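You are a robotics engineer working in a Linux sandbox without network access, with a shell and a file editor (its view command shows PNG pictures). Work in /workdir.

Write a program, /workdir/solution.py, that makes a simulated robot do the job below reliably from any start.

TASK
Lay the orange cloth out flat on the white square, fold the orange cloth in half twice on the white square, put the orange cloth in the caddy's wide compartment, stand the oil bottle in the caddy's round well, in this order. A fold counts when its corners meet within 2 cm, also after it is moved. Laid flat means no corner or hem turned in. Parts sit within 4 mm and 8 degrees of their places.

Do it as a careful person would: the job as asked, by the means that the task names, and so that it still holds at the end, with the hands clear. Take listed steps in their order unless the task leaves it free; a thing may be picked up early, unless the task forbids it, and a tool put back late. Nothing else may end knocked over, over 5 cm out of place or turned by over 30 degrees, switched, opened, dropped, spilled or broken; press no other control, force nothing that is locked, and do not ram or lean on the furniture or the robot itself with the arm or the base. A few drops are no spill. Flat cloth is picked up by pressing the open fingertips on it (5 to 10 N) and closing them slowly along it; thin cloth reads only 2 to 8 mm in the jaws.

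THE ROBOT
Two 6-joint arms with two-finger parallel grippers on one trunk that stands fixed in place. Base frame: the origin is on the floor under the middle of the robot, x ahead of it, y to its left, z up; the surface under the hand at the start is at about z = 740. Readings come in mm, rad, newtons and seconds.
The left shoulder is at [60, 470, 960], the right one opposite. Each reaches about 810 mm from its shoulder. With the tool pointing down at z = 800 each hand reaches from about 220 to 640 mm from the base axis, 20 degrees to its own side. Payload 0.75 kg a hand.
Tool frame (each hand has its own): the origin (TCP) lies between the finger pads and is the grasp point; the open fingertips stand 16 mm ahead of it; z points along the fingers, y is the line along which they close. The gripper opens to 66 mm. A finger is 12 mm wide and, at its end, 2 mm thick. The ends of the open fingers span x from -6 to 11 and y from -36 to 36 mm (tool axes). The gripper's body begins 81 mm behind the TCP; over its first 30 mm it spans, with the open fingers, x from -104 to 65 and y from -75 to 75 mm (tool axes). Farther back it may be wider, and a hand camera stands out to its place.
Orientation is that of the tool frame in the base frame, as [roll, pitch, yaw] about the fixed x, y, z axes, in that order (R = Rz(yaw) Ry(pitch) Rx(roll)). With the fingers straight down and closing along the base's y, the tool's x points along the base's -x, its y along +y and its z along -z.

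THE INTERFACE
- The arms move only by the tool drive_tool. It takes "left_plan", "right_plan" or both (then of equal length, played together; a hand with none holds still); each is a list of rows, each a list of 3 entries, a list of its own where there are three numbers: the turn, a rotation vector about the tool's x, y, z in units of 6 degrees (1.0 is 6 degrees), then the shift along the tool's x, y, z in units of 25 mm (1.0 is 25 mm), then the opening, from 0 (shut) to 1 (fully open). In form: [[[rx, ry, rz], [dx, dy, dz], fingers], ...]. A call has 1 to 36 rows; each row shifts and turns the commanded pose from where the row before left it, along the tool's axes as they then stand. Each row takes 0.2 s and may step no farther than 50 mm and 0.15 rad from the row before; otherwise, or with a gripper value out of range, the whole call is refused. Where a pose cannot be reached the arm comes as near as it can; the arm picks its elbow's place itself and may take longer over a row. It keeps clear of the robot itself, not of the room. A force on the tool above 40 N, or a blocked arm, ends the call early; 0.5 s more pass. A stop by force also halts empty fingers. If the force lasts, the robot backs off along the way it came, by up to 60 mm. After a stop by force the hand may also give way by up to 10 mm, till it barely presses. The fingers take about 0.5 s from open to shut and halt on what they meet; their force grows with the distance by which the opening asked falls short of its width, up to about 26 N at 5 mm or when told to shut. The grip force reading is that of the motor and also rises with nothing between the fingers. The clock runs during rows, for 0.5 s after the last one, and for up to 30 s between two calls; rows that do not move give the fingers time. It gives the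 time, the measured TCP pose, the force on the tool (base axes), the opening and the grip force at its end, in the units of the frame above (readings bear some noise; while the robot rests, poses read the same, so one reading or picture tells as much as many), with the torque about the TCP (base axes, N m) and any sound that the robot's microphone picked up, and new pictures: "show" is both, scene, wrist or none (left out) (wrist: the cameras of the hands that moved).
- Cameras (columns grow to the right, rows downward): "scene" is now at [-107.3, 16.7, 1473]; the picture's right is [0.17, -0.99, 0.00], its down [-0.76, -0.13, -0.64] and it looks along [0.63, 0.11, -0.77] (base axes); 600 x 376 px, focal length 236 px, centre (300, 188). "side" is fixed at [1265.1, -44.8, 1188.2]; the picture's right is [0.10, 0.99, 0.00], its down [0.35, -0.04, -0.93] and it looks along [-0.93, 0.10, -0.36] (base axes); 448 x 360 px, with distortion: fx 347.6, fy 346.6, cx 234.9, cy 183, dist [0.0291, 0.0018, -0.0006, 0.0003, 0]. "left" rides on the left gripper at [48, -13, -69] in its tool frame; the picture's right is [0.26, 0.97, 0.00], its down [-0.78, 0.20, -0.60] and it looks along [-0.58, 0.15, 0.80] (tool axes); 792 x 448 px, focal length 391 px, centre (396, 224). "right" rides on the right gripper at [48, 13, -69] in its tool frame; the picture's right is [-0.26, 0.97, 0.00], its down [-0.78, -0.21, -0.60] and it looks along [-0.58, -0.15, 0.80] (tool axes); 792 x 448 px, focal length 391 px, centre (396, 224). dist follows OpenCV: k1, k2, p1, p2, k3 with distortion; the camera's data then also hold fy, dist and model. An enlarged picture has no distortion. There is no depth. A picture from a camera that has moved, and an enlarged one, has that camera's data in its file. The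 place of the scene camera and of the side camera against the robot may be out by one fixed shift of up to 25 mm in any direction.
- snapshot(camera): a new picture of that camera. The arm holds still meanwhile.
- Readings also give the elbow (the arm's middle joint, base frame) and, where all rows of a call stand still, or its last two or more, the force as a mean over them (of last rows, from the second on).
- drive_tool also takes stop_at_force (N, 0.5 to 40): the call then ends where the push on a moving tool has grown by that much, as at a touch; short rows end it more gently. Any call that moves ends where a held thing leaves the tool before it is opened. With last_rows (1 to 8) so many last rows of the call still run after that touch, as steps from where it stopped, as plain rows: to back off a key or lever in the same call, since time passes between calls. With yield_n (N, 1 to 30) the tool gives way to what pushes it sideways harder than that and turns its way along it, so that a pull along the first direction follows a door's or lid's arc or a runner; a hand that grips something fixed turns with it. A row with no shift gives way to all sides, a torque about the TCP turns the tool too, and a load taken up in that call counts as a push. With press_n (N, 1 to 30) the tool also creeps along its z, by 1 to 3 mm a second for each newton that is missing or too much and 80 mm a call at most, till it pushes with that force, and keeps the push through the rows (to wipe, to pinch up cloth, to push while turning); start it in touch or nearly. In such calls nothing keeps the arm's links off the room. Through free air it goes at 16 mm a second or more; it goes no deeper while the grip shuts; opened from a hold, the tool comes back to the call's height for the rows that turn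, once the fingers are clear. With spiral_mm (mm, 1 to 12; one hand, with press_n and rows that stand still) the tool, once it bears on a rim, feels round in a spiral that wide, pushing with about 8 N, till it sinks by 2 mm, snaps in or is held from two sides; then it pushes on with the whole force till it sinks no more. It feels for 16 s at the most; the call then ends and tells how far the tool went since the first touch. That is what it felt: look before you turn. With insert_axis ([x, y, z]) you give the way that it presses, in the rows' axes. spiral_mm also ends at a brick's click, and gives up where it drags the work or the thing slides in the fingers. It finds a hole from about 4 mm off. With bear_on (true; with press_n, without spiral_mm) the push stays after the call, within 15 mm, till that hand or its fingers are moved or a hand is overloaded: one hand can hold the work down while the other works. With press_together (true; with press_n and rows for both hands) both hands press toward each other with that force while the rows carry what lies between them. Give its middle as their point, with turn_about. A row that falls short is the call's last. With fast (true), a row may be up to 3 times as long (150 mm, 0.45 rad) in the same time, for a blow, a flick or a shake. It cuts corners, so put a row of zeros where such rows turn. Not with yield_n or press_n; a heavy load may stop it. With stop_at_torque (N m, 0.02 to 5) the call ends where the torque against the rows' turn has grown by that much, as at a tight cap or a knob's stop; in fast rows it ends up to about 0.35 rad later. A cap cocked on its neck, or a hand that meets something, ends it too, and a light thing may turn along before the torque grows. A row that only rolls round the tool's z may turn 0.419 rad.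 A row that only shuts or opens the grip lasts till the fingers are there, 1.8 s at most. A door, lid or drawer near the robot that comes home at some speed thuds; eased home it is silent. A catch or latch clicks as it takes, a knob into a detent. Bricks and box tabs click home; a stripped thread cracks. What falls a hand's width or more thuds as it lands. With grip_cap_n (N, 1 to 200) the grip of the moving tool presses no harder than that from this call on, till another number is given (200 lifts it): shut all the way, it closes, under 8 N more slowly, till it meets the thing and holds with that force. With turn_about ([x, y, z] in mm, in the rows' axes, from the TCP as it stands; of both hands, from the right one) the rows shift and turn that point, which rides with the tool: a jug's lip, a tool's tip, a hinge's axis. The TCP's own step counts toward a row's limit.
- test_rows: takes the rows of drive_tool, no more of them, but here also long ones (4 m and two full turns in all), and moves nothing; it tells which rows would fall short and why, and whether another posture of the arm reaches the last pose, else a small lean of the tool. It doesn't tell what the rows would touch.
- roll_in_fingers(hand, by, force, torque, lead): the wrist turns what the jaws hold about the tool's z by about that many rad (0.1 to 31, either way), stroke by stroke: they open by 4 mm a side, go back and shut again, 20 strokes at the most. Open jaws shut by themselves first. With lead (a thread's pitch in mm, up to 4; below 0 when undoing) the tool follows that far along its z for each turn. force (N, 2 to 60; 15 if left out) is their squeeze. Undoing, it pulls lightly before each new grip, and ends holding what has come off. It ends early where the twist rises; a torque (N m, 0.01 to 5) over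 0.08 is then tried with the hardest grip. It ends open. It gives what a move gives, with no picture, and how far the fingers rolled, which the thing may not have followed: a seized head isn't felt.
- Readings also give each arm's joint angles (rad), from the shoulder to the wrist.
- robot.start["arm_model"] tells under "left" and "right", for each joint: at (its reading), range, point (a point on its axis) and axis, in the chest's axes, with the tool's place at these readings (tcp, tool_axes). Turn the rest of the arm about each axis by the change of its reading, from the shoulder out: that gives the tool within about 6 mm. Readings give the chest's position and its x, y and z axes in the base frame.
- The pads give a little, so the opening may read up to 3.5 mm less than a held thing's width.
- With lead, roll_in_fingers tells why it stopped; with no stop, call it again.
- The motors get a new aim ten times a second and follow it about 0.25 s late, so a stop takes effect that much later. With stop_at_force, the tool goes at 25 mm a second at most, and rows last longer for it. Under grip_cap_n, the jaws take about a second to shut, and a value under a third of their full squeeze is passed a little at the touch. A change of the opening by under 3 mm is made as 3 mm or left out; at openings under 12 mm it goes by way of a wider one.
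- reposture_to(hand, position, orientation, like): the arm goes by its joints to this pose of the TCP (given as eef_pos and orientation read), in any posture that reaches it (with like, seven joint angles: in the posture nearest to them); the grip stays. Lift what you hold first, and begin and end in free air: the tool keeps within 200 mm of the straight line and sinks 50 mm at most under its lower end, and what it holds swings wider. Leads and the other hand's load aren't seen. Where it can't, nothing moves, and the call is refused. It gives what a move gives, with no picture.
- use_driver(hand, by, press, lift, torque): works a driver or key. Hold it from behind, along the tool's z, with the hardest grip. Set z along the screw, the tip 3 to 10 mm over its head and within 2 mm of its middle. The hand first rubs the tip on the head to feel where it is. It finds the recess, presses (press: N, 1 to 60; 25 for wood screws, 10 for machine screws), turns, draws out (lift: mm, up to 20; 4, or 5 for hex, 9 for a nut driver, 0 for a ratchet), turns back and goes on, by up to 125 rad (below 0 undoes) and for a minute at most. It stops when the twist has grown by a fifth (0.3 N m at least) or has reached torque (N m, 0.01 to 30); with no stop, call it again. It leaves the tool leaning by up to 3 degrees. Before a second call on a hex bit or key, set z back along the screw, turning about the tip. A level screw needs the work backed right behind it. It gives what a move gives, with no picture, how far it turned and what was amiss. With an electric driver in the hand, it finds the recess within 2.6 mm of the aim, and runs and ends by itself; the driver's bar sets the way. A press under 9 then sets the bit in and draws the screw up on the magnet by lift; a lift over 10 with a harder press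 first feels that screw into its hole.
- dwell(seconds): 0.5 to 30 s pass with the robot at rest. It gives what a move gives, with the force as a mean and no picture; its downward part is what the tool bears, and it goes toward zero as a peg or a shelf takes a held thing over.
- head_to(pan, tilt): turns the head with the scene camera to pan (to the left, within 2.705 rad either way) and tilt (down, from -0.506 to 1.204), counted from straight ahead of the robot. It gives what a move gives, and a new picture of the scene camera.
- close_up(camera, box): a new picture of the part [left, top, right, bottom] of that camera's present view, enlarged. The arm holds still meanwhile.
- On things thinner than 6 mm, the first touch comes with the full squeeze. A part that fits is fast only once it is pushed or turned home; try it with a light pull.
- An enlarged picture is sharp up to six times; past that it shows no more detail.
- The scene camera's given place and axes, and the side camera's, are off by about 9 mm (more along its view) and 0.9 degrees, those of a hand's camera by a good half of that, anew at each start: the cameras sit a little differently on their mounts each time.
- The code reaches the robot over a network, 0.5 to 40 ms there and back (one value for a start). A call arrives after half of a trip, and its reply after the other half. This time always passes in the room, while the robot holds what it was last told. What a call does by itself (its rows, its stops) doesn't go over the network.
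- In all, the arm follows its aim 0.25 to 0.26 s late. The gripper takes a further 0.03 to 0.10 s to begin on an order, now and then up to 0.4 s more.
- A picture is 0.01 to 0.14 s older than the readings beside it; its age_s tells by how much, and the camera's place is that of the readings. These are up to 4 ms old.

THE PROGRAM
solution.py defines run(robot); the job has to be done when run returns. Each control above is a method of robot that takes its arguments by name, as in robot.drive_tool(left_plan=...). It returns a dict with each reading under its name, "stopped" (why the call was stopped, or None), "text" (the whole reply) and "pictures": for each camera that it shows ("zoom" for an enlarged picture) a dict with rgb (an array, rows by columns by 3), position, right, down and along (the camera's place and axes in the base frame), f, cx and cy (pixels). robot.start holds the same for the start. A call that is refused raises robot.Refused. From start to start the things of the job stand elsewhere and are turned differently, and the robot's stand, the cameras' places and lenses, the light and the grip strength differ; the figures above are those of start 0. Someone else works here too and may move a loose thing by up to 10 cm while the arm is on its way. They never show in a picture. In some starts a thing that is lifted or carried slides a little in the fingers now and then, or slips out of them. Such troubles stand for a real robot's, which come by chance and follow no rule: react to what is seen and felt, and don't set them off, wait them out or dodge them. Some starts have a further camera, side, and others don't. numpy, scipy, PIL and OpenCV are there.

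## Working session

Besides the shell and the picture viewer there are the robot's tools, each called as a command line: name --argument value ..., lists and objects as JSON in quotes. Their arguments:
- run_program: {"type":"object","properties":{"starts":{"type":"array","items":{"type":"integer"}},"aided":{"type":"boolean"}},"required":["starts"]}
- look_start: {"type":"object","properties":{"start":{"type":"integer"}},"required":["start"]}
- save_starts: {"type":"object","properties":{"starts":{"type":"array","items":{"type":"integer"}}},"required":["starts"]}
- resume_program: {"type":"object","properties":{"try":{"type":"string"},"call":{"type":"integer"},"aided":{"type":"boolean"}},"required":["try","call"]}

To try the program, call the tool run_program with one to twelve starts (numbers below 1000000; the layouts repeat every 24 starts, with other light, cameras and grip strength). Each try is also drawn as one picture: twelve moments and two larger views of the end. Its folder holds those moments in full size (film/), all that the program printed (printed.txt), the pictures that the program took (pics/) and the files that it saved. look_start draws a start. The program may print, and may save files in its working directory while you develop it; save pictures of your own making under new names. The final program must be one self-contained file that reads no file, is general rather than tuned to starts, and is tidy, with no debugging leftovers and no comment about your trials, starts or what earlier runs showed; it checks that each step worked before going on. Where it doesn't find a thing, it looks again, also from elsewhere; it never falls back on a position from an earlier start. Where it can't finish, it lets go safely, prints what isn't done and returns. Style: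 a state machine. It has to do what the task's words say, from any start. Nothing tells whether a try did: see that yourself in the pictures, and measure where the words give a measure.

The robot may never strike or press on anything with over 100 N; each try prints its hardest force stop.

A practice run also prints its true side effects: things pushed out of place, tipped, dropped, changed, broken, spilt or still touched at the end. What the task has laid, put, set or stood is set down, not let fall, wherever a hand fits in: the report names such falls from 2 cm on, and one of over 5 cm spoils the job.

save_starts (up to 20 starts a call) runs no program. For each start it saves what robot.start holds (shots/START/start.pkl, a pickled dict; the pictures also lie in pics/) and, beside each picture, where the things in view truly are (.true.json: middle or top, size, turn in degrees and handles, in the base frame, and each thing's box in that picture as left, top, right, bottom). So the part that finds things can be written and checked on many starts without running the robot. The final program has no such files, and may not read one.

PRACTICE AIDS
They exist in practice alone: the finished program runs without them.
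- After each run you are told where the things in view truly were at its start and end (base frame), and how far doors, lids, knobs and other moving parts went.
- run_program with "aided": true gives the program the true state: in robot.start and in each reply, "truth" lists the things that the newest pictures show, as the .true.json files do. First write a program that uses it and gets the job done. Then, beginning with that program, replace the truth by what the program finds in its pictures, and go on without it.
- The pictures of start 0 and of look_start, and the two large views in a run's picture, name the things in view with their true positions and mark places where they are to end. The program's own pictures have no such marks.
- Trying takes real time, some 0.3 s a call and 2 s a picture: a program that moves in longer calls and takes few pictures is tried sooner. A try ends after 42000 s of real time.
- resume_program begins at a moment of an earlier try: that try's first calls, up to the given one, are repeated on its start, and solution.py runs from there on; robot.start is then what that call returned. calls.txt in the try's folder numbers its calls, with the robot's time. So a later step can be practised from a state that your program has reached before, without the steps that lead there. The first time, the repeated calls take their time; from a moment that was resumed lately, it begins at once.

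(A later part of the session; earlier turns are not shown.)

```bash
cd /workdir; cat src/base.py src/vision.py
```

```text
"""Lay a cloth flat, fold it twice, put it in a caddy and stand a bottle in the caddy's well.

Lengths are in mm and angles in rad, in the base frame. A pose is (tip, axes): the point between
the fingertips and the tool's axes as columns.
"""
import collections
import copy
import re

import cv2
import numpy as np
from scipy import ndimage, optimize
from scipy.spatial.transform import Rotation

HANDS = ("left", "right")
SIDE = {"left": 1.0, "right": -1.0}
OTHER = {"left": "right", "right": "left"}
SHOULDER = {hand: np.array([60.0, 470.0 * SIDE[hand], 960.0]) for hand in HANDS}
UPPER_ARM, FOREARM, WRIST_TO_TIP, TCP_TO_TIP = 305.9, 300.0, 216.0, 16.0
WRIST_REACH = 586.0
LOWEST_ELBOW = (302.0, 47.0)
FRICTION = np.array([1.5, 3.3, 5.9, 3.2, 2.8, 3.1]) / 1000
LOADED_FRICTION = np.array([0.0, 9.7, 0.0, 0.0, 0.0, 0.0]) / 1000
SAG = np.array([0.0, 20.2, 12.9, 0.0, 0.0, 0.0]) / 1000
COMPLIANCE = np.array([0.0, 2.2, 3.0, 0.0, 12.0, 0.0]) / 1e6  # rad per N mm
REVERSAL = np.array([1.0, 3.0, 3.0, 3.0, 3.0, 3.0]) / 1000
FULL_OPEN = 66.0
FINGER_CORNERS = np.array([[8.3, -33.8, 0.0], [8.3, 33.8, 0.0]])
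STAND_FRONT, STAND_TOP = 208.0, 833.0
UP = np.array([0.0, 0.0, 1.0])

TABLE = 740.0
TABLE_FRONT, TABLE_RIGHT = 300.0, 550.0  # from the middle of the white square
SQUARE = 380.0
CLOTH = 300.0
CADDY_TOP, CADDY_FLOOR = TABLE + 40.0, TABLE + 6.0
COMPARTMENT = np.array([196.0, 190.0])
WELL, WELL_TO_COMPARTMENT = 41.5, 126.5
BOTTLE, BOTTLE_HEIGHT, CAP, CAP_HEIGHT = 40.0, 114.0, 23.5, 16.0


# ---------------------------------------------------------------- geometry

def norm(v):
    return float(np.linalg.norm(v))


def unit(v):
    return np.asarray(v, float) / (norm(v) + 1e-12)


def heading(angle):
    return np.array([np.cos(angle), np.sin(angle)])


def bearing(v):
    return float(np.arctan2(v[1], v[0]))


def wrapped(angle, period=2 * np.pi):
    return (angle + period / 2) % period - period / 2


def cross2(a, b):
    return a[..., 0] * b[..., 1] - a[..., 1] * b[..., 0]


def turned(points, angle):
    c, s = np.cos(angle), np.sin(angle)
    return np.asarray(points, float) @ np.array([[c, s], [-s, c]])


def raised(points, z):
    points = np.asarray(points, float)[..., :2]
    return np.concatenate([points, np.full_like(points[..., :1], z)], -1)


def rectangle(middle, size, yaw=0.0):
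    return middle[:2] + turned(np.array([[-0.5, -0.5], [0.5, -0.5], [0.5, 0.5], [-0.5, 0.5]]) * size, yaw)


def spin(vector):
    return cv2.Rodrigues(np.asarray(vector, float))[0]


def attitude(yaw=0.0, tilt=0.0):
    """Tool axes with the fingers down, leaning by tilt toward the heading yaw; the jaws close level."""
    return spin(UP * yaw) @ spin([0.0, -tilt, 0.0]) @ np.diag([-1.0, 1.0, -1.0])


# ---------------------------------------------------------------- the arms

def radial(hand, point):
    return bearing(np.asarray(point)[:2] - SHOULDER[hand][:2])


def extension(hand, tip, axes):
    """How far the arm is stretched; low poses count for more, since the elbow stays above the shoulder."""
    wrist = tip - WRIST_TO_TIP * axes[:, 2] - SHOULDER[hand]
    from_elbow = np.hypot(max(norm(wrist[:2]) - LOWEST_ELBOW[0], 0.0), min(wrist[2] - LOWEST_ELBOW[1], 0.0))
    return max(norm(wrist), WRIST_REACH + from_elbow - (FOREARM - 8.0))


def joint_lines(hand, tip, axes):
    """A point on each joint's axis, and the axis, with the elbow up."""
    shoulder, wrist = SHOULDER[hand], tip - WRIST_TO_TIP * axes[:, 2]
    along, length = unit(wrist - shoulder), norm(wrist - shoulder)
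    across = unit(np.cross(UP, along))
    foot = (UPPER_ARM ** 2 - FOREARM ** 2 + length ** 2) / (2 * length)
    elbow = shoulder + foot * along + np.sqrt(max(UPPER_ARM ** 2 - foot ** 2, 0.0)) * np.cross(along, across)
    forearm = unit(wrist - elbow)
    return ([shoulder, shoulder, elbow, wrist, wrist, wrist],
            [UP, across, across, forearm, unit(np.cross(forearm, axes[:, 2])), axes[:, 2]])


def wrist_bend(hand, tip, axes):
    """How far the tool is bent down from the forearm's line; at zero the wrist locks."""
    _, lines = joint_lines(hand, tip, axes)
    return float(np.arctan2(np.cross(lines[3], axes[:, 2]) @ lines[1], lines[3] @ axes[:, 2]))


def wrist_roll(hand, tip, axes):
    """The angle of the last joint, which can't pass half a turn."""
    bend = joint_lines(hand, tip, axes)[1][4]
    return float(np.arctan2(np.cross(axes[:, 1], bend) @ axes[:, 2], bend @ axes[:, 1]))


def swing_and_twist(hand, before, after):
    """The swing of the tool's z and the twist about it from one pose to another, the way round that the wrist can go."""
    normal = np.cross(before[1][:, 2], after[1][:, 2])
    swing = unit(normal) * np.arctan2(norm(normal), before[1][:, 2] @ after[1][:, 2])
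    swung = spin(swing) @ before[1]
    twist = bearing(swung.T @ after[1][:, 0])
    roll = wrist_roll(hand, *before)
    roll += wrapped(wrist_roll(hand, after[0], swung) - roll) - twist
    return swing, twist + 2 * np.pi * np.round(roll / (2 * np.pi))


def displaced(lines, offsets, tip, axes):
    """The pose after each joint has turned by its offset."""
    for point, axis, angle in list(zip(*lines, offsets))[::-1]:
        turn = spin(axis * angle)
        tip, axes = point + turn @ (tip - point), turn @ axes
    return tip, axes


def within_reach(hand, tip, axes):
    """The axes, leant away from the shoulder or toward it just as far as the arm needs."""
    across = raised(heading(radial(hand, tip) + np.pi / 2), 0.0)
    for _ in range(180):
        if extension(hand, tip, axes) <= WRIST_REACH:
            break
        axes = spin(-0.01 * across) @ axes
    for _ in range(90):
        back = spin(0.01 * across) @ axes
        if wrist_bend(hand, tip, axes) >= 0.3 or extension(hand, tip, back) > WRIST_REACH:
            break
        axes = back
    return axes


def lean_from(partner, place, yaw):
    """The tilt that keeps a hand's body clear of the other hand."""
    if partner is None:
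        return 0.0
    toward = partner[:2] - place[:2]
    return float(heading(yaw) @ unit(toward) * np.interp(norm(toward), [220.0, 310.0], [0.45, 0.0]))


def level_attitude(hand, tip, yaw, partner=None):
    """The most upright (yaw, tilt) with level jaws, as near to yaw as the arm reaches; or None."""
    outward = radial(hand, tip)
    wanted = wrapped(yaw - outward, np.pi)
    for share in np.linspace(1.0, 0.0, 11):
        swing = wanted * share
        for tilt in np.arange(max(0.0, lean_from(partner, tip, outward + swing)), 0.81, 0.02):
            if extension(hand, tip, attitude(outward + swing, tilt)) <= WRIST_REACH - 3:
                if abs(np.sin(swing)) * np.sin(tilt) < 0.3:
                    return outward + swing, tilt
                break
    return None


def joint_turns(lines, before, after):
    """How far each joint turns on a short way between two poses."""
    effect = np.array([np.append(np.cross(axis, after[0] - point), 200 * axis) for point, axis in zip(*lines)]).T
    change = np.append(after[0] - before[0], 200 * Rotation.from_matrix(after[1] @ before[1].T).as_rotvec())
    return np.linalg.solve(effect.T @ effect + 25 * np.eye(6), effect.T @ change)


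def levers(lines, place):
    """For each joint, the lever of a downward force at this place."""
    return np.array([axis @ np.cross(place - point, -UP) for point, axis in zip(*lines)])


def joint_lag(lines, tip, axes, trend, push):
    """How far each joint rests from its command: by weight, by friction against its trend (-1 to 1) and by a push down."""
    load = levers(lines, tip - 120 * axes[:, 2]) / 500
    return SAG * load - trend * (FRICTION + LOADED_FRICTION * load) - push * COMPLIANCE * levers(lines, tip)


class Arms:
    """Drives both hands to true poses, allowing for the joints' offsets, sag and friction."""

    def __init__(self, robot):
        self.robot = robot
        self.last = robot.start
        self.offsets = {hand: np.zeros(6) for hand in HANDS}
        self.trend = {hand: np.zeros(6) for hand in HANDS}
        self.opening = {hand: self.width(hand) if self.width(hand) > 12 else 0.0 for hand in HANDS}
        self.sent, self.aims = {}, {}
        for hand in HANDS:
            self.take_over(hand)

    def take_over(self, hand):
        """Rows are relative to the robot's own command; this makes that command known."""
        self.sent[hand], self.aims[hand] = self.reading(hand), self.pose(hand)
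        try:
            self.last = self.robot.reposture_to(hand=hand, position=self.last[hand + "_eef_pos"],
                                                orientation=self.last[hand + "_orientation"],
                                                like=self.last[hand + "_joint angles"])
        except self.robot.Refused:
            pass

    def reading(self, hand):
        axes = Rotation.from_euler("xyz", self.last[hand + "_orientation"]).as_matrix()
        return np.array(self.last[hand + "_eef_pos"]) + TCP_TO_TIP * axes[:, 2], axes

    def pose(self, hand):
        reading = self.reading(hand)
        return displaced(joint_lines(hand, *reading), self.offsets[hand], *reading)

    def aim(self, hand):
        return self.aims[hand]

    def miss(self, hand):
        return self.pose(hand)[0] - self.aims[hand][0]

    def width(self, hand):
        return self.last[hand + "_grip_width"]

    def rows(self, hand, track):
        """The rows for a track, the command and trend that they end with, and whether they fell behind."""
        rows, behind = [], False
        (tip, axes), before, trend = self.sent[hand], self.aims[hand], self.trend[hand]
        for *wanted, opening, push in track:
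            lines = joint_lines(hand, *wanted)
            trend = np.clip(trend + joint_turns(lines, before, wanted) / REVERSAL, -1, 1)
            if push:
                trend[1:3] = np.sign(levers(lines, wanted[0])[1:3])
            lag = joint_lag(lines, *wanted, trend, push)
            new_tip, new_axes = displaced(lines, -self.offsets[hand] - lag, *wanted)
            shift = axes.T @ (new_tip - TCP_TO_TIP * new_axes[:, 2] - tip + TCP_TO_TIP * axes[:, 2])
            turn = Rotation.from_matrix(axes.T @ new_axes).as_rotvec()
            behind = norm(shift) > 50.0 or norm(turn) > 0.152
            shift = shift * min(1.0, 49.5 / (norm(shift) + 1e-9)) * (norm(shift) > 0.02)
            turn = turn * min(1.0, 0.148 / (norm(turn) + 1e-9)) * (norm(turn) > 1e-4)
            rows.append([(np.degrees(turn) / 6).tolist(), (shift / 25).tolist(),
                         float(np.clip(opening / FULL_OPEN, 0, 1))])
            new_axes = axes @ spin(turn)
            tip, axes = tip + axes @ shift + TCP_TO_TIP * (new_axes[:, 2] - axes[:, 2]), new_axes
            before = wanted
        return rows, (tip, axes), trend, behind

    def play(self, tracks, through_slips=True, **options):
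        """Plays a (tip, axes, opening, downward push) for each row and hand. False if something cut it short.

        Thin cloth that settles in the jaws reads like a slip, so the caller checks whether it is really gone.
        """
        count = len(next(iter(tracks.values())))
        first, spare = 0, 3
        while first < count:
            plans = {hand: self.rows(hand, track[first:first + 36]) for hand, track in tracks.items()}
            if spare and count - first < 36 and any(plan[3] for plan in plans.values()):
                tracks = {hand: track + track[-1:] for hand, track in tracks.items()}
                count, spare = count + 1, spare - 1
                continue
            self.last = self.robot.drive_tool(**{hand + "_plan": plans[hand][0] for hand in plans}, **options)
            stopped = self.last["stopped"] or ""
            cut = bool(stopped) or "out of reach" in self.last["text"]
            for hand, (rows, end, trend, _) in plans.items():
                self.opening[hand] = rows[-1][2] * FULL_OPEN
                if stopped:
                    self.sent[hand], self.aims[hand] = self.reading(hand), self.pose(hand)
                elif cut:
                    self.take_over(hand)
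                else:
                    self.sent[hand], self.trend[hand] = end, trend
                    self.aims[hand] = tracks[hand][first + len(rows) - 1][:2]
            slip = re.search(r"row (\d+).*left the tool", stopped)
            if cut and not (slip and through_slips):
                return False
            first += int(slip.group(1)) if slip else 36
        return True

    def move(self, paths, speed=220.0, push=0.0, **options):
        """Moves hands together through equally many waypoints (tip, axes, opening); None keeps a value."""
        now = {hand: (*self.aim(hand), self.opening[hand]) for hand in paths}
        tracks = {hand: [] for hand in paths}
        for points in zip(*paths.values()):
            goals, turns, count = {}, {}, 1.0
            for hand, point in zip(paths, points):
                tip, axes, opening = (old if new is None else new
                                      for old, new in zip(now[hand], (*point, None, None)))
                goals[hand] = (tip, within_reach(hand, tip, axes), opening)
                turns[hand] = swing_and_twist(hand, now[hand][:2], goals[hand][:2])
                count = max(count, norm(tip - now[hand][0]) / (0.2 * speed), norm(np.append(*turns[hand])) / 0.135)
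            for share in np.linspace(0, 1, int(np.ceil(count - 1e-6)) + 1)[1:]:
                for hand in paths:
                    tip = now[hand][0] + share * (goals[hand][0] - now[hand][0])
                    swing, twist = turns[hand]
                    axes = within_reach(hand, tip, spin(share * swing) @ now[hand][1] @ spin(share * twist * UP))
                    opening = goals[hand][2]
                    if opening > 12:
                        opening = max(12.0, now[hand][2] + share * (opening - now[hand][2]))
                    tracks[hand].append((tip, axes, opening, push))
            now = goals
        return self.play(tracks, **options)

    def rest(self, hands, rows=1, **options):
        return self.play({hand: [(*self.aim(hand), self.opening[hand], 0.0)] * rows for hand in hands}, **options)


# ---------------------------------------------------------------- pictures

class View:
    """A picture with the place and axes of its camera."""

    def __init__(self, picture):
        self.rgb = np.asarray(picture["rgb"], np.float32)
        self.position = np.array(picture["position"], float)
        u, _, vt = np.linalg.svd(np.column_stack([picture[k] for k in ("right", "down", "along")]))
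        self.axes = u @ vt
        self.f = float(picture["f"])
        self.centre = np.array([picture["cx"], picture["cy"]], float) - 0.5
        self.size = np.array(self.rgb.shape[1::-1])

    def placed(self, position, axes):
        other = copy.copy(self)
        other.position, other.axes = position, axes
        return other

    def project(self, points):
        local = (np.asarray(points, float) - self.position) @ self.axes
        return self.centre + self.f * local[..., :2] / np.maximum(local[..., 2:], 1.0)

    def rays(self, pixels):
        flat = (np.asarray(pixels, float) - self.centre) / self.f
        return np.concatenate([flat, np.ones_like(flat[..., :1])], -1) @ self.axes.T

    def on_plane(self, pixels, z):
        rays = self.rays(pixels)
        return self.position[:2] + rays[..., :2] * (z - self.position[2]) / np.minimum(rays[..., 2:], -1e-3)

    def inside(self, pixels, margin=0):
        return np.all((pixels >= margin) & (pixels <= self.size - 1 - margin), -1)

    def clear_of_stand(self, pixels):
        return self.on_plane(pixels, STAND_TOP)[..., 0] > STAND_FRONT

    def region(self, corners):
        """The pixels that a flat convex outline covers."""
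        corners = np.asarray(corners, float)
        rim = np.concatenate([np.linspace(a, b, 20) for a, b in zip(corners, np.roll(corners, -1, 0))])
        rim = rim[(rim - self.position) @ self.axes[:, 2] > 20]
        mask = np.zeros(self.rgb.shape[:2], np.uint8)
        if len(rim) > 2:
            cv2.fillConvexPoly(mask, cv2.convexHull(np.round(self.project(rim)).astype(np.int32)), 1)
        return mask > 0


def sample(image, pixels):
    pixels = np.asarray(pixels, float)
    return ndimage.map_coordinates(image, [pixels[..., 1], pixels[..., 0]], order=1, mode="nearest")


def warmth(rgb):
    return (rgb[..., 0] - rgb[..., 2]) / (rgb[..., 0] + rgb[..., 2] + 6.0)


def square_rim(view, middle, slack=90.0, z=TABLE):
    """Pixels on the border between the white square and the wood."""
    rgb = cv2.GaussianBlur(view.rgb, (0, 0), 1.0)
    warm, blue = warmth(rgb), rgb[..., 2]
    core = view.region(raised(rectangle(middle, SQUARE - 120), z))
    if core.sum() < 200:
        return np.zeros((0, 2))
    level = np.percentile(blue[core], 85)
    white = np.median(warm[core & (blue > 0.8 * level)])
    around = view.region(raised(rectangle(middle, SQUARE + 250), z)) & (warm > white + 0.05) & (blue > 0.3 * level)
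    if around.sum() < 200:
        return np.zeros((0, 2))
    wood = np.median(warm[around])
    pale = (warm < (white + wood) / 2) & (blue > 0.45 * level)
    labels, count = ndimage.label(cv2.morphologyEx(pale.astype(np.uint8), cv2.MORPH_OPEN, np.ones((5, 5))))
    mask = labels == 1 + np.argmax(np.bincount(labels[core], minlength=count + 2)[1:])
    outlines, _ = cv2.findContours(mask.astype(np.uint8), cv2.RETR_EXTERNAL, cv2.CHAIN_APPROX_NONE)
    if not outlines:
        return np.zeros((0, 2))
    pixels = max(outlines, key=len)[::4, 0].astype(float)
    near_rim = np.abs(np.abs(view.on_plane(pixels, z) - middle[:2]).max(1) - SQUARE / 2) < slack
    pixels = pixels[view.inside(pixels, 8) & near_rim & view.clear_of_stand(pixels)]
    soft = cv2.GaussianBlur(mask.astype(np.float32), (0, 0), 3.0)
    outward = -np.stack([sample(np.gradient(soft, axis=a), pixels) for a in (1, 0)], -1)
    outward /= np.linalg.norm(outward, axis=1, keepdims=True) + 1e-9
    steps = np.linspace(-4, 4, 33)
    profile = sample(blue, pixels[:, None] + steps[:, None] * outward[:, None])
    share = (profile - profile[:, -1:]) / np.maximum(profile[:, :1] - profile[:, -1:], 1.0)
    edge = pixels + outward * (np.clip(share, 0, 1).mean(1, keepdims=True) - 0.5) * 8.25
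    beyond = sample(warm, pixels + 6 * outward)
    good = (np.abs(beyond - wood) < 0.6 * (wood - white)) & (profile[:, -1] > 0.3 * profile[:, 0])
    return edge[good & (profile[:, -1] < 0.92 * profile[:, 0])]


def rim_misfit(view, pixels, middle, yaw, z=TABLE):
    """How many pixels each rim point lies off the nearest side of the square."""
    local = turned(view.on_plane(pixels, z) - middle[:2], -yaw)
    side = np.argmax(np.stack([-local[:, 1], local[:, 0], local[:, 1], -local[:, 0]]), 0)
    corners = raised(rectangle(middle, SQUARE, yaw), z) - view.position
    normals = np.cross(corners, np.roll(corners, -1, 0))
    normals /= np.linalg.norm((normals @ view.axes)[:, :2], axis=1, keepdims=True)
    return view.f * np.sum(view.rays(pixels) * normals[side], 1)


def rough_square(view):
    """The middle of the square from its far and side edges (the robot may hide the near one), or None."""
    step = 5.0
    grid = np.stack(np.meshgrid(np.arange(150, 950, step), np.arange(-500, 500, step), indexing="ij"), -1)
    pixels = view.project(raised(grid, TABLE))
    blue = np.log(sample(view.rgb[..., 2], pixels) + 10)
    half, contrasts = SQUARE / 2 / step, []
    for size, outward in (((4, 56), (1, 0)), ((56, 4), (0, 1)), ((56, 4), (0, -1))):
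        band = ndimage.uniform_filter(blue, size, mode="nearest")
        inner, outer = (ndimage.shift(band, -np.multiply(outward, half + d), order=0, mode="nearest") for d in (-3, 3))
        contrasts.append(np.minimum(inner - outer, 0.8))
    score = np.min(contrasts, 0) + 0.2 * np.mean(contrasts, 0)
    best = np.unravel_index(np.argmax(score), score.shape)
    return grid[best] if np.min(contrasts, 0)[best] > 0.06 else None


def finger_corners(views):
    """The pixels of the open fingertips' top corners, from what stays dark in all of a hand's pictures."""
    grey = np.max([view.rgb.mean(2) for view in views], 0)
    rows, columns = np.indices(grey.shape)
    corners = []
    for expected in views[0].project(FINGER_CORNERS):
        window = np.hypot(columns - expected[0], rows - expected[1]) < 85
        dark = window & (grey < 0.45 * np.percentile(grey[window], 80))
        labels, count = ndimage.label(cv2.morphologyEx(dark.astype(np.uint8), cv2.MORPH_OPEN, np.ones((3, 3))))
        if not count:
            return None
        pixels = np.argwhere(labels == 1 + np.argmax(np.bincount(labels.ravel())[1:]))[:, ::-1]
        height = pixels @ unit((0.5 * np.sign(views[0].centre[0] - expected[0]), -1))
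        corners.append(pixels[height > height.max() - 1.5].mean(0))
        if norm(corners[-1] - expected) > 75:
            return None
    return np.array(corners)


def robust_fit(misfit, spread, start=None, scales=(20.0, 3.0, 0.7)):
    """Least squares that shrugs off stray points; spread is how far each unknown is expected to stray."""
    x = np.zeros(len(spread)) if start is None else start
    for scale in scales:
        def residuals(x):
            off = misfit(x)
            return np.concatenate([np.sign(off) * scale * np.sqrt(np.log1p((off / scale) ** 2)), x / spread])
        x = optimize.least_squares(residuals, x, x_scale=spread, method="lm", max_nfev=25 * len(x), ftol=1e-4).x
    return x


class Eyes:
    """Takes pictures and gives them the true places of their cameras."""

    CAMERA_SPREAD = np.array([12.0, 12.0, 16.0, 0.015, 0.015, 0.015])
    ARM_SPREAD = np.array([0.02, 0.008, 0.008, 0.06, 0.03, 0.05, 5.0, 5.0, 5.0, 0.01, 0.01, 0.01])

    def __init__(self, robot, arms):
        self.robot, self.arms = robot, arms
        self.whole = None
        self.mount = {hand: np.zeros(6) for hand in HANDS}

    def turn_head(self, pan, tilt):
        self.arms.last = self.robot.head_to(pan=pan, tilt=tilt)
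        self.whole = View(self.arms.last["pictures"]["scene"])

    def scene(self, points):
        """A close-up of the scene camera that takes in these points."""
        pixels = self.whole.project(points)
        low = np.clip(np.floor(pixels.min(0)), 0, self.whole.size - 20)
        high = np.clip(np.ceil(pixels.max(0)), low + 20, self.whole.size)
        reply = self.robot.close_up(camera="scene", box=[int(v) for v in (*low, *high)])
        return View(reply["pictures"]["zoom"]).placed(self.whole.position, self.whole.axes)

    def raw_wrist(self, hand):
        """The hand's picture of the last call, with the camera's place in the tool frame and the read pose."""
        view = View(self.arms.last["pictures"][hand])
        tip, axes = self.arms.reading(hand)
        local = view.placed(axes.T @ (view.position - tip), axes.T @ view.axes)
        return local, (tip, axes), joint_lines(hand, tip, axes)

    @staticmethod
    def mounted(local, mount):
        return local.placed(local.position + mount[:3], spin(mount[3:]) @ local.axes)

    def true_wrist(self, shot, errors):
        local, pose, lines = shot
        local = self.mounted(local, errors[6:])
        tip, axes = displaced(lines, errors[:6], *pose)
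        return local.placed(tip + axes @ local.position, axes @ local.axes)

    def wrist(self, hand):
        return self.true_wrist(self.raw_wrist(hand), np.concatenate([self.arms.offsets[hand], self.mount[hand]]))

    def calibrate(self, middle, scene, shots):
        """Fits the square's place, the joints' offsets and the cameras' mounts to the square's rim.

        Gives the square's middle, or None if the pictures don't agree.
        """
        fingers = {hand: finger_corners([shot[0] for shot in shots[hand]]) for hand in HANDS}
        spread = np.concatenate([[100.0, 100.0, 0.1], self.CAMERA_SPREAD, self.ARM_SPREAD, self.ARM_SPREAD])

        def unpack(x):
            errors = dict(zip(HANDS, (x[9:21], x[21:33])))
            views = [scene.placed(scene.position + x[3:6], spin(x[6:9]) @ scene.axes)]
            views += [self.true_wrist(shot, errors[hand]) for hand in HANDS for shot in shots[hand]]
            return middle + x[:2], x[2], errors, views

        def misfit(x):
            centre, yaw, errors, views = unpack(x)
            parts = [rim_misfit(view, rim, centre, yaw) * (2.0 if view is views[0] else 0.4)
                     for view, rim in zip(views, rims)]
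            for hand in HANDS:
                if fingers[hand] is not None:
                    seen = self.mounted(shots[hand][0][0], errors[hand][6:]).project(FINGER_CORNERS)
                    parts.append(np.repeat((seen - fingers[hand]).ravel() * 0.15, 16))
            return np.concatenate(parts)

        x = np.zeros(len(spread))
        for slack, scales in ((90.0, (20.0, 3.0)), (25.0, (3.0, 0.7))):
            centre, _, _, views = unpack(x)
            rims = [square_rim(view, centre, slack) for view in views]
            x = robust_fit(misfit, spread, x, scales)
        centre, yaw, errors, views = unpack(x)
        fits = [len(rim) > 40 and np.median(np.abs(rim_misfit(view, rim, centre, yaw))) < 2.0
                for view, rim in zip(views, rims)]
        good = [sum(fits[1:1 + len(shots["left"])]), sum(fits[1 + len(shots["left"]):])]
        if not fits[0] or min(good) < 3:
            return None
        self.whole = self.whole.placed(views[0].position, views[0].axes)
        for hand in HANDS:
            self.arms.offsets[hand], self.mount[hand] = errors[hand][:6], errors[hand][6:]
        return centre
```

```bash
cd /workdir; cat src/cloth.py src/things.py src/handling.py src/grip.py
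```

```text
# ---------------------------------------------------------------- the cloth's outline

def fitted_line(points):
    direction, point = cv2.fitLine(points.astype(np.float32), cv2.DIST_HUBER, 2, 0.01, 0.01).reshape(2, 2).astype(float)
    return point, direction


def crossing(first, second, least=0.5):
    """Where two lines (point, direction) cross, or None if they are nearly parallel."""
    (p, a), (q, b) = first, second
    return p + a * cross2(q - p, b) / cross2(a, b) if abs(cross2(a, b)) > least else None


class Outline:
    """The cloth's silhouette on the table, counter-clockwise in steps of 2 mm, with its tips."""

    STEP = 2.0

    def __init__(self, points):
        if np.sum(cross2(points, np.roll(points, -1, 0))) < 0:
            points = points[::-1]
        closed = np.vstack([points, points[:1]])
        run = np.concatenate([[0], np.cumsum(np.linalg.norm(np.diff(closed, axis=0), axis=1))])
        marks = np.arange(0, run[-1], self.STEP)
        self.points = np.column_stack([np.interp(marks, run, closed[:, k]) for k in (0, 1)])
        self.contour = self.points.astype(np.float32)
        moments = cv2.moments(self.contour)
        self.area = moments["m00"]
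        self.middle = np.array([moments["m10"], moments["m01"]]) / max(self.area, 1.0)
        self.tips = self.find_tips()

    def depth(self, point):
        """How far inside the outline a point lies."""
        return cv2.pointPolygonTest(self.contour, (float(point[0]), float(point[1])), True)

    def edge_from(self, index, way):
        """A point on the edge that leaves this place, the edge's direction and how far it runs straight."""
        ahead = self.points[(index + way * np.arange(min(170, len(self.points) // 2))) % len(self.points)]
        run = 10
        while run < len(ahead) - 1:
            chord = unit(ahead[run + 1] - ahead[2])
            if np.abs(cross2(ahead[2:run + 1] - ahead[2], chord)).max() > 2.5 + 0.02 * run:
                break
            run += 1
        part = ahead[3:int(np.clip(0.7 * run, 10, 25))]
        direction = np.linalg.svd(part - part.mean(0))[2][0]
        return part.mean(0), direction * np.sign(direction @ (part[-1] - part[0])), run * self.STEP

    def find_tips(self):
        if len(self.points) < 60:
            return []
        before, after = self.points - np.roll(self.points, 8, 0), np.roll(self.points, -8, 0) - self.points
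        bend = np.arctan2(cross2(before, after), np.sum(before * after, 1))
        bend = ndimage.gaussian_filter1d(bend, 1.0, mode="wrap")
        tips = []
        for index in np.flatnonzero((bend == ndimage.maximum_filter1d(bend, 13, mode="wrap")) & (bend > 0.4)):
            (p, a, run_a), (q, b, run_b) = self.edge_from(index, 1), self.edge_from(index, -1)
            angle = np.arctan2(cross2(a, b), a @ b) % (2 * np.pi)
            place = self.points[index]
            if 0.3 < angle < 2.6:
                meeting = p + a * cross2(q - p, b) / cross2(a, b)
                place = place + (meeting - place) * min(1.0, 4.0 / (norm(meeting - place) + 1e-9))
                tips.append(Tip(place, turned(a, angle / 2), angle, (run_a, run_b), norm(meeting - self.points[index])))
        return tips

    def corner_near(self, place):
        """Where the edges beside a corner would meet if nothing were turned in."""
        index = int(np.argmin(np.linalg.norm(self.points - place, axis=1)))
        corner = crossing(*(fitted_line(self.points[(index + way * np.arange(15, 45)) % len(self.points)]) for way in (1, -1)))
        return corner if corner is not None and norm(corner - place) < 25 else place

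    def farthest(self, scores):
        """The tip at the point with the highest score, or a blunt stand-in for one."""
        place = self.points[np.argmax(scores)]
        near = [tip for tip in self.tips if norm(tip.place - place) < 14]
        return max(near, key=lambda tip: tip.cornerness) if near else Tip(place, unit(self.middle - place))


class Sheet:
    """An outline taken as four-sided. Corners run near right, far right, far left, near left."""

    def __init__(self, outline):
        points = outline.points
        box = cv2.boxPoints(cv2.minAreaRect(outline.contour))
        yaw = wrapped(bearing(box[1] - box[0]), np.pi / 2)
        scores = [points @ heading(yaw + (k - 1.5) * np.pi / 2) for k in range(4)]
        self.tips = [outline.farthest(score) for score in scores]
        ends = [int(np.argmax(score)) for score in scores]
        lines, self.waviness = [], []
        for first, last in zip(ends, ends[1:] + ends[:1]):
            side = np.roll(points, -first, 0)[:max((last - first) % len(points), 6)]
            side = side[len(side) // 6:-(len(side) // 6)]
            lines.append(fitted_line(side))
            self.waviness.append(float(np.abs(cross2(side - lines[-1][0], lines[-1][1])).max()))
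        frame = [crossing(line, before) for line, before in zip(lines, lines[-1:] + lines[:-1])]
        frame = np.array([points[end] if corner is None else corner for corner, end in zip(frame, ends)])
        self.fill = outline.area / max(cv2.contourArea(frame.astype(np.float32)), 1.0)
        self.corners = np.array([outline.corner_near(corner) for corner in frame])
        edges = np.roll(self.corners, -1, 0) - self.corners
        self.sides = np.linalg.norm(edges, axis=1)
        self.inward = [unit(unit(ahead) - unit(behind)) for ahead, behind in zip(edges, np.roll(edges, 1, 0))]
        # Seen from the robot, a near corner that stands up a little looks shorter than it is.
        self.gaps = np.maximum([-outline.depth(corner) for corner in self.corners] - np.array([3.5, 0.0, 0.0, 3.5]), 0.0)
        self.middle = self.corners.mean(0)
        self.yaw = bearing(edges[0] - edges[2] + turned(edges[1] - edges[3], -np.pi / 2))


class Tip:
    """A convex bend of the outline."""

    def __init__(self, place, inward, angle=2.4, runs=(0, 0), bluntness=10.0):
        self.place, self.inward, self.angle, self.runs = place, inward, angle, runs
        # Where a fold crosses a hem the outline is obtuse, so a sharper tip is likely one of the cloth's corners.
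        self.cornerness = float(np.interp(np.degrees(angle), [20, 45, 80, 96, 110], [0.5, 0.75, 1.0, 1.0, 0.05])
                                * np.interp(min(runs), [20, 45], [0.6, 1.0])
                                * np.interp(bluntness * np.sin(angle / 2), [3, 10], [1.0, 0.5]))


def orange_outline(view, square, z=TABLE + 1.5, left_limit=SQUARE / 2 + 28):
    """The largest orange patch on the table to the right of the caddy, or None."""
    rgb = cv2.GaussianBlur(view.rgb, (0, 0), 0.7)
    pixels = np.stack(np.indices(rgb.shape[:2])[::-1], -1)
    offset = view.on_plane(pixels, z) - square
    table = (offset[..., 0] > -TABLE_FRONT - 12) & (offset[..., 0] < 380) & (offset[..., 1] > -TABLE_RIGHT - 5) & (offset[..., 1] < left_limit)
    logs = np.log(rgb + 6)
    red, yellow, light = logs[..., 0] - logs[..., 1], logs[..., 0] - logs[..., 2], logs[..., 0]
    from_square = np.abs(offset).max(-1) - SQUARE / 2
    bare = table & (from_square > 10) & view.clear_of_stand(pixels)
    if bare.sum() < 500:
        return None
    bare &= np.abs(yellow - np.percentile(yellow[bare], 35)) < 0.12
    red, yellow, light = (value - np.median(value[bare]) for value in (red, yellow, light))
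    orange = np.maximum(red / 0.075, yellow / 0.26)
    core = table & (orange > 1.3) & (light > -0.3)
    if core.sum() < 100:
        return None
    shadow = np.interp(-light, [0.15, 0.5, 1.0], [0.0, 1.8, 4.0])
    level = np.median(orange[core])
    mask = table & (orange > np.where(from_square < -2, 0.12 * level - 0.3 + 0.5 * shadow, min(1.0, 0.38 * level) + shadow))
    mask = cv2.morphologyEx(mask.astype(np.uint8), cv2.MORPH_CLOSE, np.ones((3, 3)))
    labels, count = ndimage.label(cv2.morphologyEx(mask, cv2.MORPH_OPEN, np.ones((2, 2)), anchor=(0, 0)))
    if not count:
        return None
    patch = labels == 1 + np.argmax(np.bincount(labels[core], minlength=count + 1)[1:])
    patch = (ndimage.binary_dilation(patch, iterations=2) & (mask > 0)).astype(np.uint8)
    patch = cv2.morphologyEx(patch, cv2.MORPH_CLOSE, cv2.getStructuringElement(cv2.MORPH_ELLIPSE, (13, 13)))
    contour = max(cv2.findContours(patch, cv2.RETR_EXTERNAL, cv2.CHAIN_APPROX_NONE)[0], key=len)
    points = view.on_plane(ndimage.gaussian_filter1d(contour[:, 0].astype(float), 1.0, axis=0, mode="wrap"), z)
    if len(points) < 60:
        return None
    outline = Outline(points)
    return outline if outline.area > 0.08 * CLOTH ** 2 else None


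# ---------------------------------------------------------------- the caddy and the bottle

def arc(radius, z, middle, width, count=16):
    angles = middle + np.linspace(-width / 2, width / 2, count, endpoint=width < 6)
    return raised(radius * heading(angles).T, z)


def edge_contrast(view, image, edge, places, gap):
    """For each place, how much higher the image is inside each point of edge(gap) than outside it."""
    inner, outer = (sample(image, view.project(raised(places, 0.0)[..., None, :] + edge(d))) for d in (-gap, gap))
    return inner - outer


def best_place(score, around, reach):
    """The place within reach where score(places, gap) peaks, searched ever finer, and its score."""
    peak = 0.0
    for step, gap in ((2.5, 3.0), (0.7, 1.6), (0.2, 0.9)):
        marks = np.arange(-reach, reach + step / 2, step)
        places = around + np.stack(np.meshgrid(marks, marks), -1).reshape(-1, 2)
        scores = score(places, gap)
        around, reach, peak = places[np.argmax(scores)], 2 * step, max(peak, scores.max())
    return around, peak


def find_well(view, around, reach):
    """The middle of the well's rim: a round hole, darker than the wood all round it."""
    rgb = cv2.GaussianBlur(view.rgb, (0, 0), 0.8)
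    dark = -np.log(rgb[..., 1] + 10)

    def score(places, gap):
        contrast = edge_contrast(view, dark, lambda d: arc(WELL / 2 + d, CADDY_TOP, 0.0, 2 * np.pi, 24), places, gap)
        return np.clip(contrast, -0.5, 0.5).mean(1) if gap > 2 else np.clip(contrast, -0.5, 0.9).mean(1)

    place, peak = best_place(score, around, reach)
    return place if peak > 0.33 else None


def caddy_yaw(view, well):
    """The heading from the compartment to the well, from the compartment's rim."""
    light = np.log(cv2.GaussianBlur(view.rgb[..., 1], (0, 0), 0.8) + 10)
    along = np.linspace(-0.45, 0.45, 30)

    def contrast(yaw):
        total = 0.0
        for middle, outward in (((COMPARTMENT[0] / 2, 0), (1, 0)), ((0, COMPARTMENT[1] / 2), (0, 1)),
                                ((0, -COMPARTMENT[1] / 2), (0, -1))):
            edge = np.add(middle, along[:, None] * turned(outward, np.pi / 2) * COMPARTMENT) - [WELL_TO_COMPARTMENT, 0]
            inner, outer = (sample(light, view.project(raised(well + turned(edge + d * np.array(outward), yaw), CADDY_TOP)))
                            for d in (-2.5, 2.5))
            total += np.clip(outer - inner, -0.3, 0.3).mean()
        return total

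    yaws = np.arange(-0.8, 0.8, 0.01)
    return float(yaws[np.argmax(ndimage.uniform_filter1d([contrast(yaw) for yaw in yaws], 3))])


def find_bottle(view, around, reach, foot=TABLE, with_body=True):
    """Where the bottle stands, from the outlines of its grey cap and its brown body."""
    rgb = cv2.GaussianBlur(view.rgb, (0, 0), 0.8)
    colour = rgb[..., 0] - rgb[..., 2]
    grey = np.interp(colour / max(np.percentile(colour, 75), 10.0), [0.15, 0.6], [1.0, 0.0])
    brown = np.interp(warmth(rgb), [0.35, 0.6], [0.0, 1.0])
    away = bearing(around - view.position[:2])

    def cap(d):
        return np.vstack([arc(CAP / 2 + d, foot + BOTTLE_HEIGHT, away, np.pi),
                          arc(CAP / 2 + d, foot + BOTTLE_HEIGHT - CAP_HEIGHT, away + np.pi, np.pi)])

    def body(d):
        return np.vstack([arc(BOTTLE / 2 + d, foot + height, away, np.pi, 2) for height in (4, 10, 16, 22, 28, 80)])

    def score(places, gap):
        fit = edge_contrast(view, grey, cap, places, gap).mean(1)
        return np.sqrt(np.maximum(fit, 0) * np.maximum(edge_contrast(view, brown, body, places, gap).mean(1), 0)) if with_body else fit

    place, peak = best_place(score, around, reach)
    return place if peak > 0.45 else None


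# ---------------------------------------------------------------- handling cloth

PRESS = 9.0  # newtons
CREEP = 1.4 * UP  # a row that doesn't move at all would wait for the fingers


class Pinch:
    """Where a hand is to pinch: the outer finger's spot, the way from it to the inner finger, and the opening.

    The inner finger stays put while the jaws shut, unless the pinch is centred. Partner is the other hand's place,
    and thickness is what the jaws read at least when they have a good hold.
    """

    def __init__(self, hand, outer, inward, opening, centred=False, partner=None, stance=None, thickness=1.45):
        self.hand, self.opening, self.centred, self.thickness = hand, opening, centred, thickness
        self.middle = outer + unit(inward) * opening / 2
        outward = heading(radial(hand, self.middle))
        utmost = self.middle + outward * (6.0 + max(0.0, outward @ unit(inward)) * opening / 2 * (not centred))
        self.stance = stance or level_attitude(hand, raised(utmost, TABLE), bearing(inward) + np.pi / 2, partner)
        if self.middle[0] < STAND_FRONT + 7 + 0.1 * abs(self.middle[1] - SHOULDER[hand][1]):
            self.stance = None
        if self.stance:
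            self.yaw, self.tilt = self.stance
            self.axes = attitude(self.yaw, self.tilt)
            self.sign = np.sign(self.axes[:2, 1] @ inward)
            self.line = self.sign * self.axes[:2, 1]
            self.askew = abs(float(cross2(self.line, unit(inward))))

    @classmethod
    def at_tip(cls, hand, tip, partner=None, opening=30.0):
        """A small bite of a tip, along its middle line; a larger one would crease it for good."""
        return cls(hand, tip.place - 2.0 * tip.inward, tip.inward, opening, partner=partner)

    @classmethod
    def along_hem(cls, hand, place, along, inside, inset, opening, centred=False):
        """A pleat across a hem, with both fingers on the cloth even where the jaws can't be set parallel to it."""
        across = turned(unit(along), np.pi / 2)
        across *= np.sign(across @ inside)
        pinch = cls(hand, place - opening / 2 * unit(along) + inset * across, along, opening, centred)
        if pinch.stance:
            pinch.middle = pinch.middle + across * max(0.0, pinch.askew * opening / 2 - 2.0)
        return pinch

    def touch(self):
        """The tool's tip when the fingers touch down."""
        pad = np.clip(2.5 + 20 * self.tilt, -4.0, 9.0)
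        return raised(self.middle - pad * self.axes[:2, 0], touch_height(self.axes))

    def face_about(self):
        """The same pinch with the hand turned by half a turn."""
        self.yaw, self.tilt, self.sign = wrapped(self.yaw + np.pi), -self.tilt, -self.sign
        self.axes = attitude(self.yaw, self.tilt)

    def rolled(self, angle):
        """The axes with the outer finger raised by this angle."""
        return spin(angle * raised(turned(self.line, np.pi / 2), 0.0)) @ self.axes

    def widen(self, more):
        self.opening += more
        if not self.centred:
            self.middle = self.middle + self.line * (more / 2 + 3.0)


def touch_height(axes):
    return TABLE + 0.5 + 9.0 * norm(axes[:2, 2])


class Handler:
    """The hands' moves with the cloth."""

    def __init__(self, arms):
        self.arms = arms
        self.held = {}

    def holds(self, *hands):
        return all(hand in self.held and 0.7 < self.arms.width(hand) < 14 for hand in hands)

    def hover(self, spots):
        """Steers the tips till they stand right above their spots. Gives the aims that this took."""
        aims = dict(spots)
        for _ in range(3):
            self.arms.move({hand: [(aim + 7 * UP,)] for hand, aim in aims.items()}, speed=60)
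            off = {hand: raised(self.arms.pose(hand)[0] - spot, 0.0) for hand, spot in spots.items()}
            if max(map(norm, off.values())) < 0.9:
                break
            aims = {hand: aims[hand] - 0.8 * np.clip(off[hand], -6, 6) for hand in spots}
        return aims

    def press_on(self, spots):
        """From just above, sets each tip on its spot and presses. Gives the poses that keep up the push."""
        arms = self.arms
        arms.play({hand: [(spot + height * UP, arms.aim(hand)[1], arms.opening[hand], push)
                          for height, push in ((4.0, 0.0), (0.5, 0.0), (0.0, PRESS))] for hand, spot in spots.items()})
        return {hand: (raised(spot, arms.pose(hand)[0][2] - 0.5), arms.aim(hand)[1]) for hand, spot in spots.items()}

    def shut_on(self, pinches):
        spots = {p.hand: p.touch() for p in pinches}
        poses, tracks = self.press_on(self.hover(spots) if pinches[0].centred else spots), {}
        for p in pinches:
            tip, axes = poses[p.hand]
            slide = 0.0 if p.centred else p.sign / 2
            tracks[p.hand] = [(tip + slide * (p.opening - width) * axes[:, 1] + CREEP * (0.5 - row % 2), axes, width, PRESS)
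                              for row, width in enumerate((*np.linspace(p.opening, 13.0, 6)[1:], 0.0, 0.0), 1)]
            self.held[p.hand] = p
        self.arms.play(tracks)

    def pinch(self, pinches, from_side=0.0):
        """Presses the open fingertips on the cloth and shuts them. True if every hand then holds some."""
        arms = self.arms
        if not arms.move({p.hand: [(p.touch() + [0, SIDE[p.hand] * from_side, 80], p.axes, p.opening),
                                   (p.touch() + 40 * UP,), (p.touch() + 12 * UP,)] for p in pinches}):
            return False
        self.shut_on(pinches)
        missed = [p for p in pinches if arms.width(p.hand) < p.thickness]
        if missed:
            for p in missed:
                p.widen(10.0)
            arms.move({p.hand: [(arms.aim(p.hand)[0] + UP, None, 20.0), (arms.aim(p.hand)[0] + 2 * UP, None, p.opening),
                                (arms.aim(p.hand)[0] + 20 * UP,), (p.touch() + 16 * UP,)] for p in missed})
            self.shut_on(missed)
        return self.holds(*(p.hand for p in pinches))

    def let_go(self, hands, sweep=(0.0, 0.0), floor=TABLE):
        """Opens the jaws close above the floor and lifts them; a sweep lays over the flap that stood in them."""
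        arms, paths = self.arms, {}
        high = [hand for hand in hands if self.holds(hand) and arms.aim(hand)[0][2] > floor + 25]
        if high:
            arms.move({hand: [(raised(arms.aim(hand)[0], floor + 18),)] for hand in high}, speed=120)
        for hand in hands:
            tip = arms.aim(hand)[0]
            away = tip + raised(sweep, 0.0)
            paths[hand] = [(tip + CREEP, None, 16.0), (tip, None, 16.0 if any(sweep) else 36.0),
                           (tip + CREEP,), (away,), (away + 45 * UP,)]
            self.held.pop(hand, None)
        arms.move(paths, speed=110)

    def drag(self, strokes):
        """Presses the fingertips on the cloth and slides it: (from, to) for each hand. False if out of reach."""
        stances = {hand: level_attitude(hand, raised(max(ends, key=lambda p: norm(p - SHOULDER[hand][:2])), TABLE),
                                        radial(hand, ends[1]), strokes[OTHER[hand]][1]) for hand, ends in strokes.items()}
        if not all(stances.values()):
            return False
        arms = self.arms
        axes = {hand: attitude(*stance) for hand, stance in stances.items()}
        spots = {hand: raised(strokes[hand][0], touch_height(axes[hand])) for hand in strokes}
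        if not arms.move({hand: [(spot + 70 * UP, axes[hand], 16.0), (spot + 12 * UP,)] for hand, spot in spots.items()}):
            return False
        poses = self.press_on(spots)
        arms.move({hand: [(poses[hand][0] + raised(end - start, 0.0),)] for hand, (start, end) in strokes.items()}, 70, PRESS)
        arms.move({hand: [(arms.aim(hand)[0] + 45 * UP,)] for hand in strokes}, speed=110)
        return True

    def smooth(self, pinches):
        """A pinch backward: the inner finger pins the cloth while the outer one skims over the corner and flattens it."""
        arms = self.arms
        strokes = list(zip(np.linspace(13.0, FULL_OPEN, 9), np.linspace(2.6, 0.8, 9)))

        def pose(p, pin, width, lift):
            return pin + raised(-p.line * width / 2, lift / 2), p.rolled(lift / width), width

        pins = {p.hand: p.touch() + raised(p.line * p.opening / 2, 0.0) for p in pinches}
        starts = {p.hand: pose(p, pins[p.hand], *strokes[0]) for p in pinches}
        if not arms.move({hand: [(tip + 70 * UP, axes, width), (tip + 35 * UP,), (tip + 12 * UP,)]
                          for hand, (tip, axes, width) in starts.items()}):
            return
        pressed = self.press_on({hand: start[0] for hand, start in starts.items()})
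        arms.play({p.hand: [(*pose(p, pins[p.hand] + pressed[p.hand][0] - starts[p.hand][0], *stroke), PRESS)
                            for stroke in strokes[1:]] for p in pinches})
        arms.move({p.hand: [(arms.aim(p.hand)[0] + 50 * UP,)] for p in pinches}, speed=130)

    @staticmethod
    def trail(length, travel, slack=20.0, last=6.0):
        """(distance, height) of a hand that lays hanging cloth down: level at first, so that its end trails."""
        laid = min(25 + slack, 0.3 * length)
        return [(0.0, length + slack), (travel - length + laid - 10, length - laid), (travel - 25, last + 12), (travel, last)]

    def lay_kite(self, start, end):
        """Hangs the cloth from the right hand and draws it out on the table. True if the hand still holds it."""
        arms = self.arms
        tip, upright = arms.aim("right")[0], attitude(bearing(end - start) + np.pi / 2)
        arms.move({"right": [(raised(tip[:2] + 25 * self.held["right"].line, TABLE + 90),)]})
        if self.holds("right"):
            arms.move({"right": [(raised((tip[:2] + start) / 2, TABLE + 380), upright), (raised(start, TABLE + 445), upright)]})
            self.put_down({"right": [(raised(start + gone * unit(end - start), TABLE + height), upright)
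                                     for gone, height in self.trail(392.0, norm(end - start), 32.0, 14.0)]})
        return self.holds("right")

    def put_down(self, paths, speed=200.0):
        self.arms.move(paths, speed=speed)

    def lay(self, start, end, length, span, ease=16.0, splay=None):
        """Both hands lift the cloth till it hangs by this length, stretch it across the way and lay it from start to end.

        Jaws that hold corners are turned to the splay, which keeps the hem between them from rolling over.
        True if both hands still hold the cloth.
        """
        arms = self.arms
        tips = {hand: arms.pose(hand)[0][:2] for hand in HANDS}
        middle, line = (tips["left"] + tips["right"]) / 2, tips["left"] - tips["right"]
        turn = wrapped(np.pi / 2 - bearing(line))
        yaws = {hand: radial(hand, tips[hand]) + wrapped(bearing(arms.aim(hand)[1][:2, 1]) - np.pi / 2 - radial(hand, tips[hand]))
                for hand in HANDS}
        twists = {hand: 0.0 if splay is None else -SIDE[hand] * splay - wrapped(yaws[hand] - bearing(line), np.pi) for hand in HANDS}

        def waypoint(hand, place, height, share, width, twisted=0.0):
            half = SIDE[hand] * width / 2 * heading(bearing(line) + share * turn)
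            tip = raised(place + half, TABLE + height)
            yaw = yaws[hand] + share * turn + twisted * twists[hand]
            yaw = np.clip(yaw, radial(hand, tip) - 2.6, radial(hand, tip) + 2.6)
            return tip, attitude(yaw, lean_from(place - half, tip, yaw))

        arms.move({hand: [(raised(tips[hand] - SIDE[hand] * ease / 2 * unit(line), TABLE + 45),)] for hand in HANDS})
        if not self.holds(*HANDS):
            return False
        lift, down = {}, {}
        for hand in HANDS:
            lift[hand] = [waypoint(hand, middle + share * (start - middle), np.interp(share, [0.0, 0.8], [90.0, length + 35]),
                                   share, norm(line) - ease, share / 2) for share in np.linspace(0, 1, 6)]
            lift[hand].append(waypoint(hand, start, length + 35, 1.0, span, 0.5))
            down[hand] = [waypoint(hand, start + gone * unit(end - start), height, 1.0, span, twisted)
                          for (gone, height), twisted in zip(self.trail(length, norm(end - start)), (0.5, 0.7, 1.0, 1.0))]
            tip, axes = down[hand][-1]
            yaw = bearing(axes[:2, 1]) - np.pi / 2
            if extension(hand, tip, axes) > WRIST_REACH:
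                stance = level_attitude(hand, raised(tip, TABLE), yaw)
                if stance:
                    axes = attitude(*stance) @ spin(np.pi * UP * (abs(wrapped(stance[0] - yaw)) > np.pi / 2))
            down[hand][-2:] = [(tip + 9 * norm(axes[:2, 2]) * UP, axes) for tip, _ in down[hand][-2:]]
        arms.move(lift)
        self.put_down(down)
        return self.holds(*HANDS)

    def fan(self, target):
        """The left hand carries its end of a strip's spine over to the other end, and lets go there.

        It first peels the strip back along the diagonal, then circles the spine's middle, so the flap is never slack.
        """
        arms = self.arms
        start = arms.pose("left")[0][:2]
        along = unit(target - start)
        across = turned(along, np.pi / 2)
        pivot = (start + target) / 2 - 17 * across
        yaw = wrapped(bearing(arms.aim("left")[1][:2, 1]) - np.pi / 2)

        def mirrored(angle, height, share=1.0):
            normal = turned(along, angle)
            return (raised(start + 2 * share * normal * ((pivot - start) @ normal), TABLE + height),
                    attitude(yaw - share * (np.pi - 2 * angle)))

        peel = [mirrored(np.pi / 4, height, share) for share, height in ((0.15, 35.0), (0.5, 75.0), (1.0, 40.0))]
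        circle = [mirrored(np.pi / 4 * left, np.interp(left, [0.0, 0.15, 0.7, 1.0], [12.0, 35.0, 35.0, 40.0]))
                  for left in np.linspace(1, 0, 9)[1:]]
        arms.move({"left": peel + circle}, speed=110)
        self.let_go(["left"], sweep=-22 * across, floor=TABLE + 4)


class BottleGrip:
    """Where the bottle's foot is in the tool frame, and how the hand's camera corrects the well's place."""

    def __init__(self, offset, tilt, well_error):
        self.offset, self.tilt, self.well_error = offset, tilt, well_error

    def foot(self, tip, axes):
        return tip + axes @ self.offset

    def pose(self, foot, lean):
        axes = attitude(radial("left", foot), self.tilt + lean)
        return foot - axes @ self.offset, axes
```

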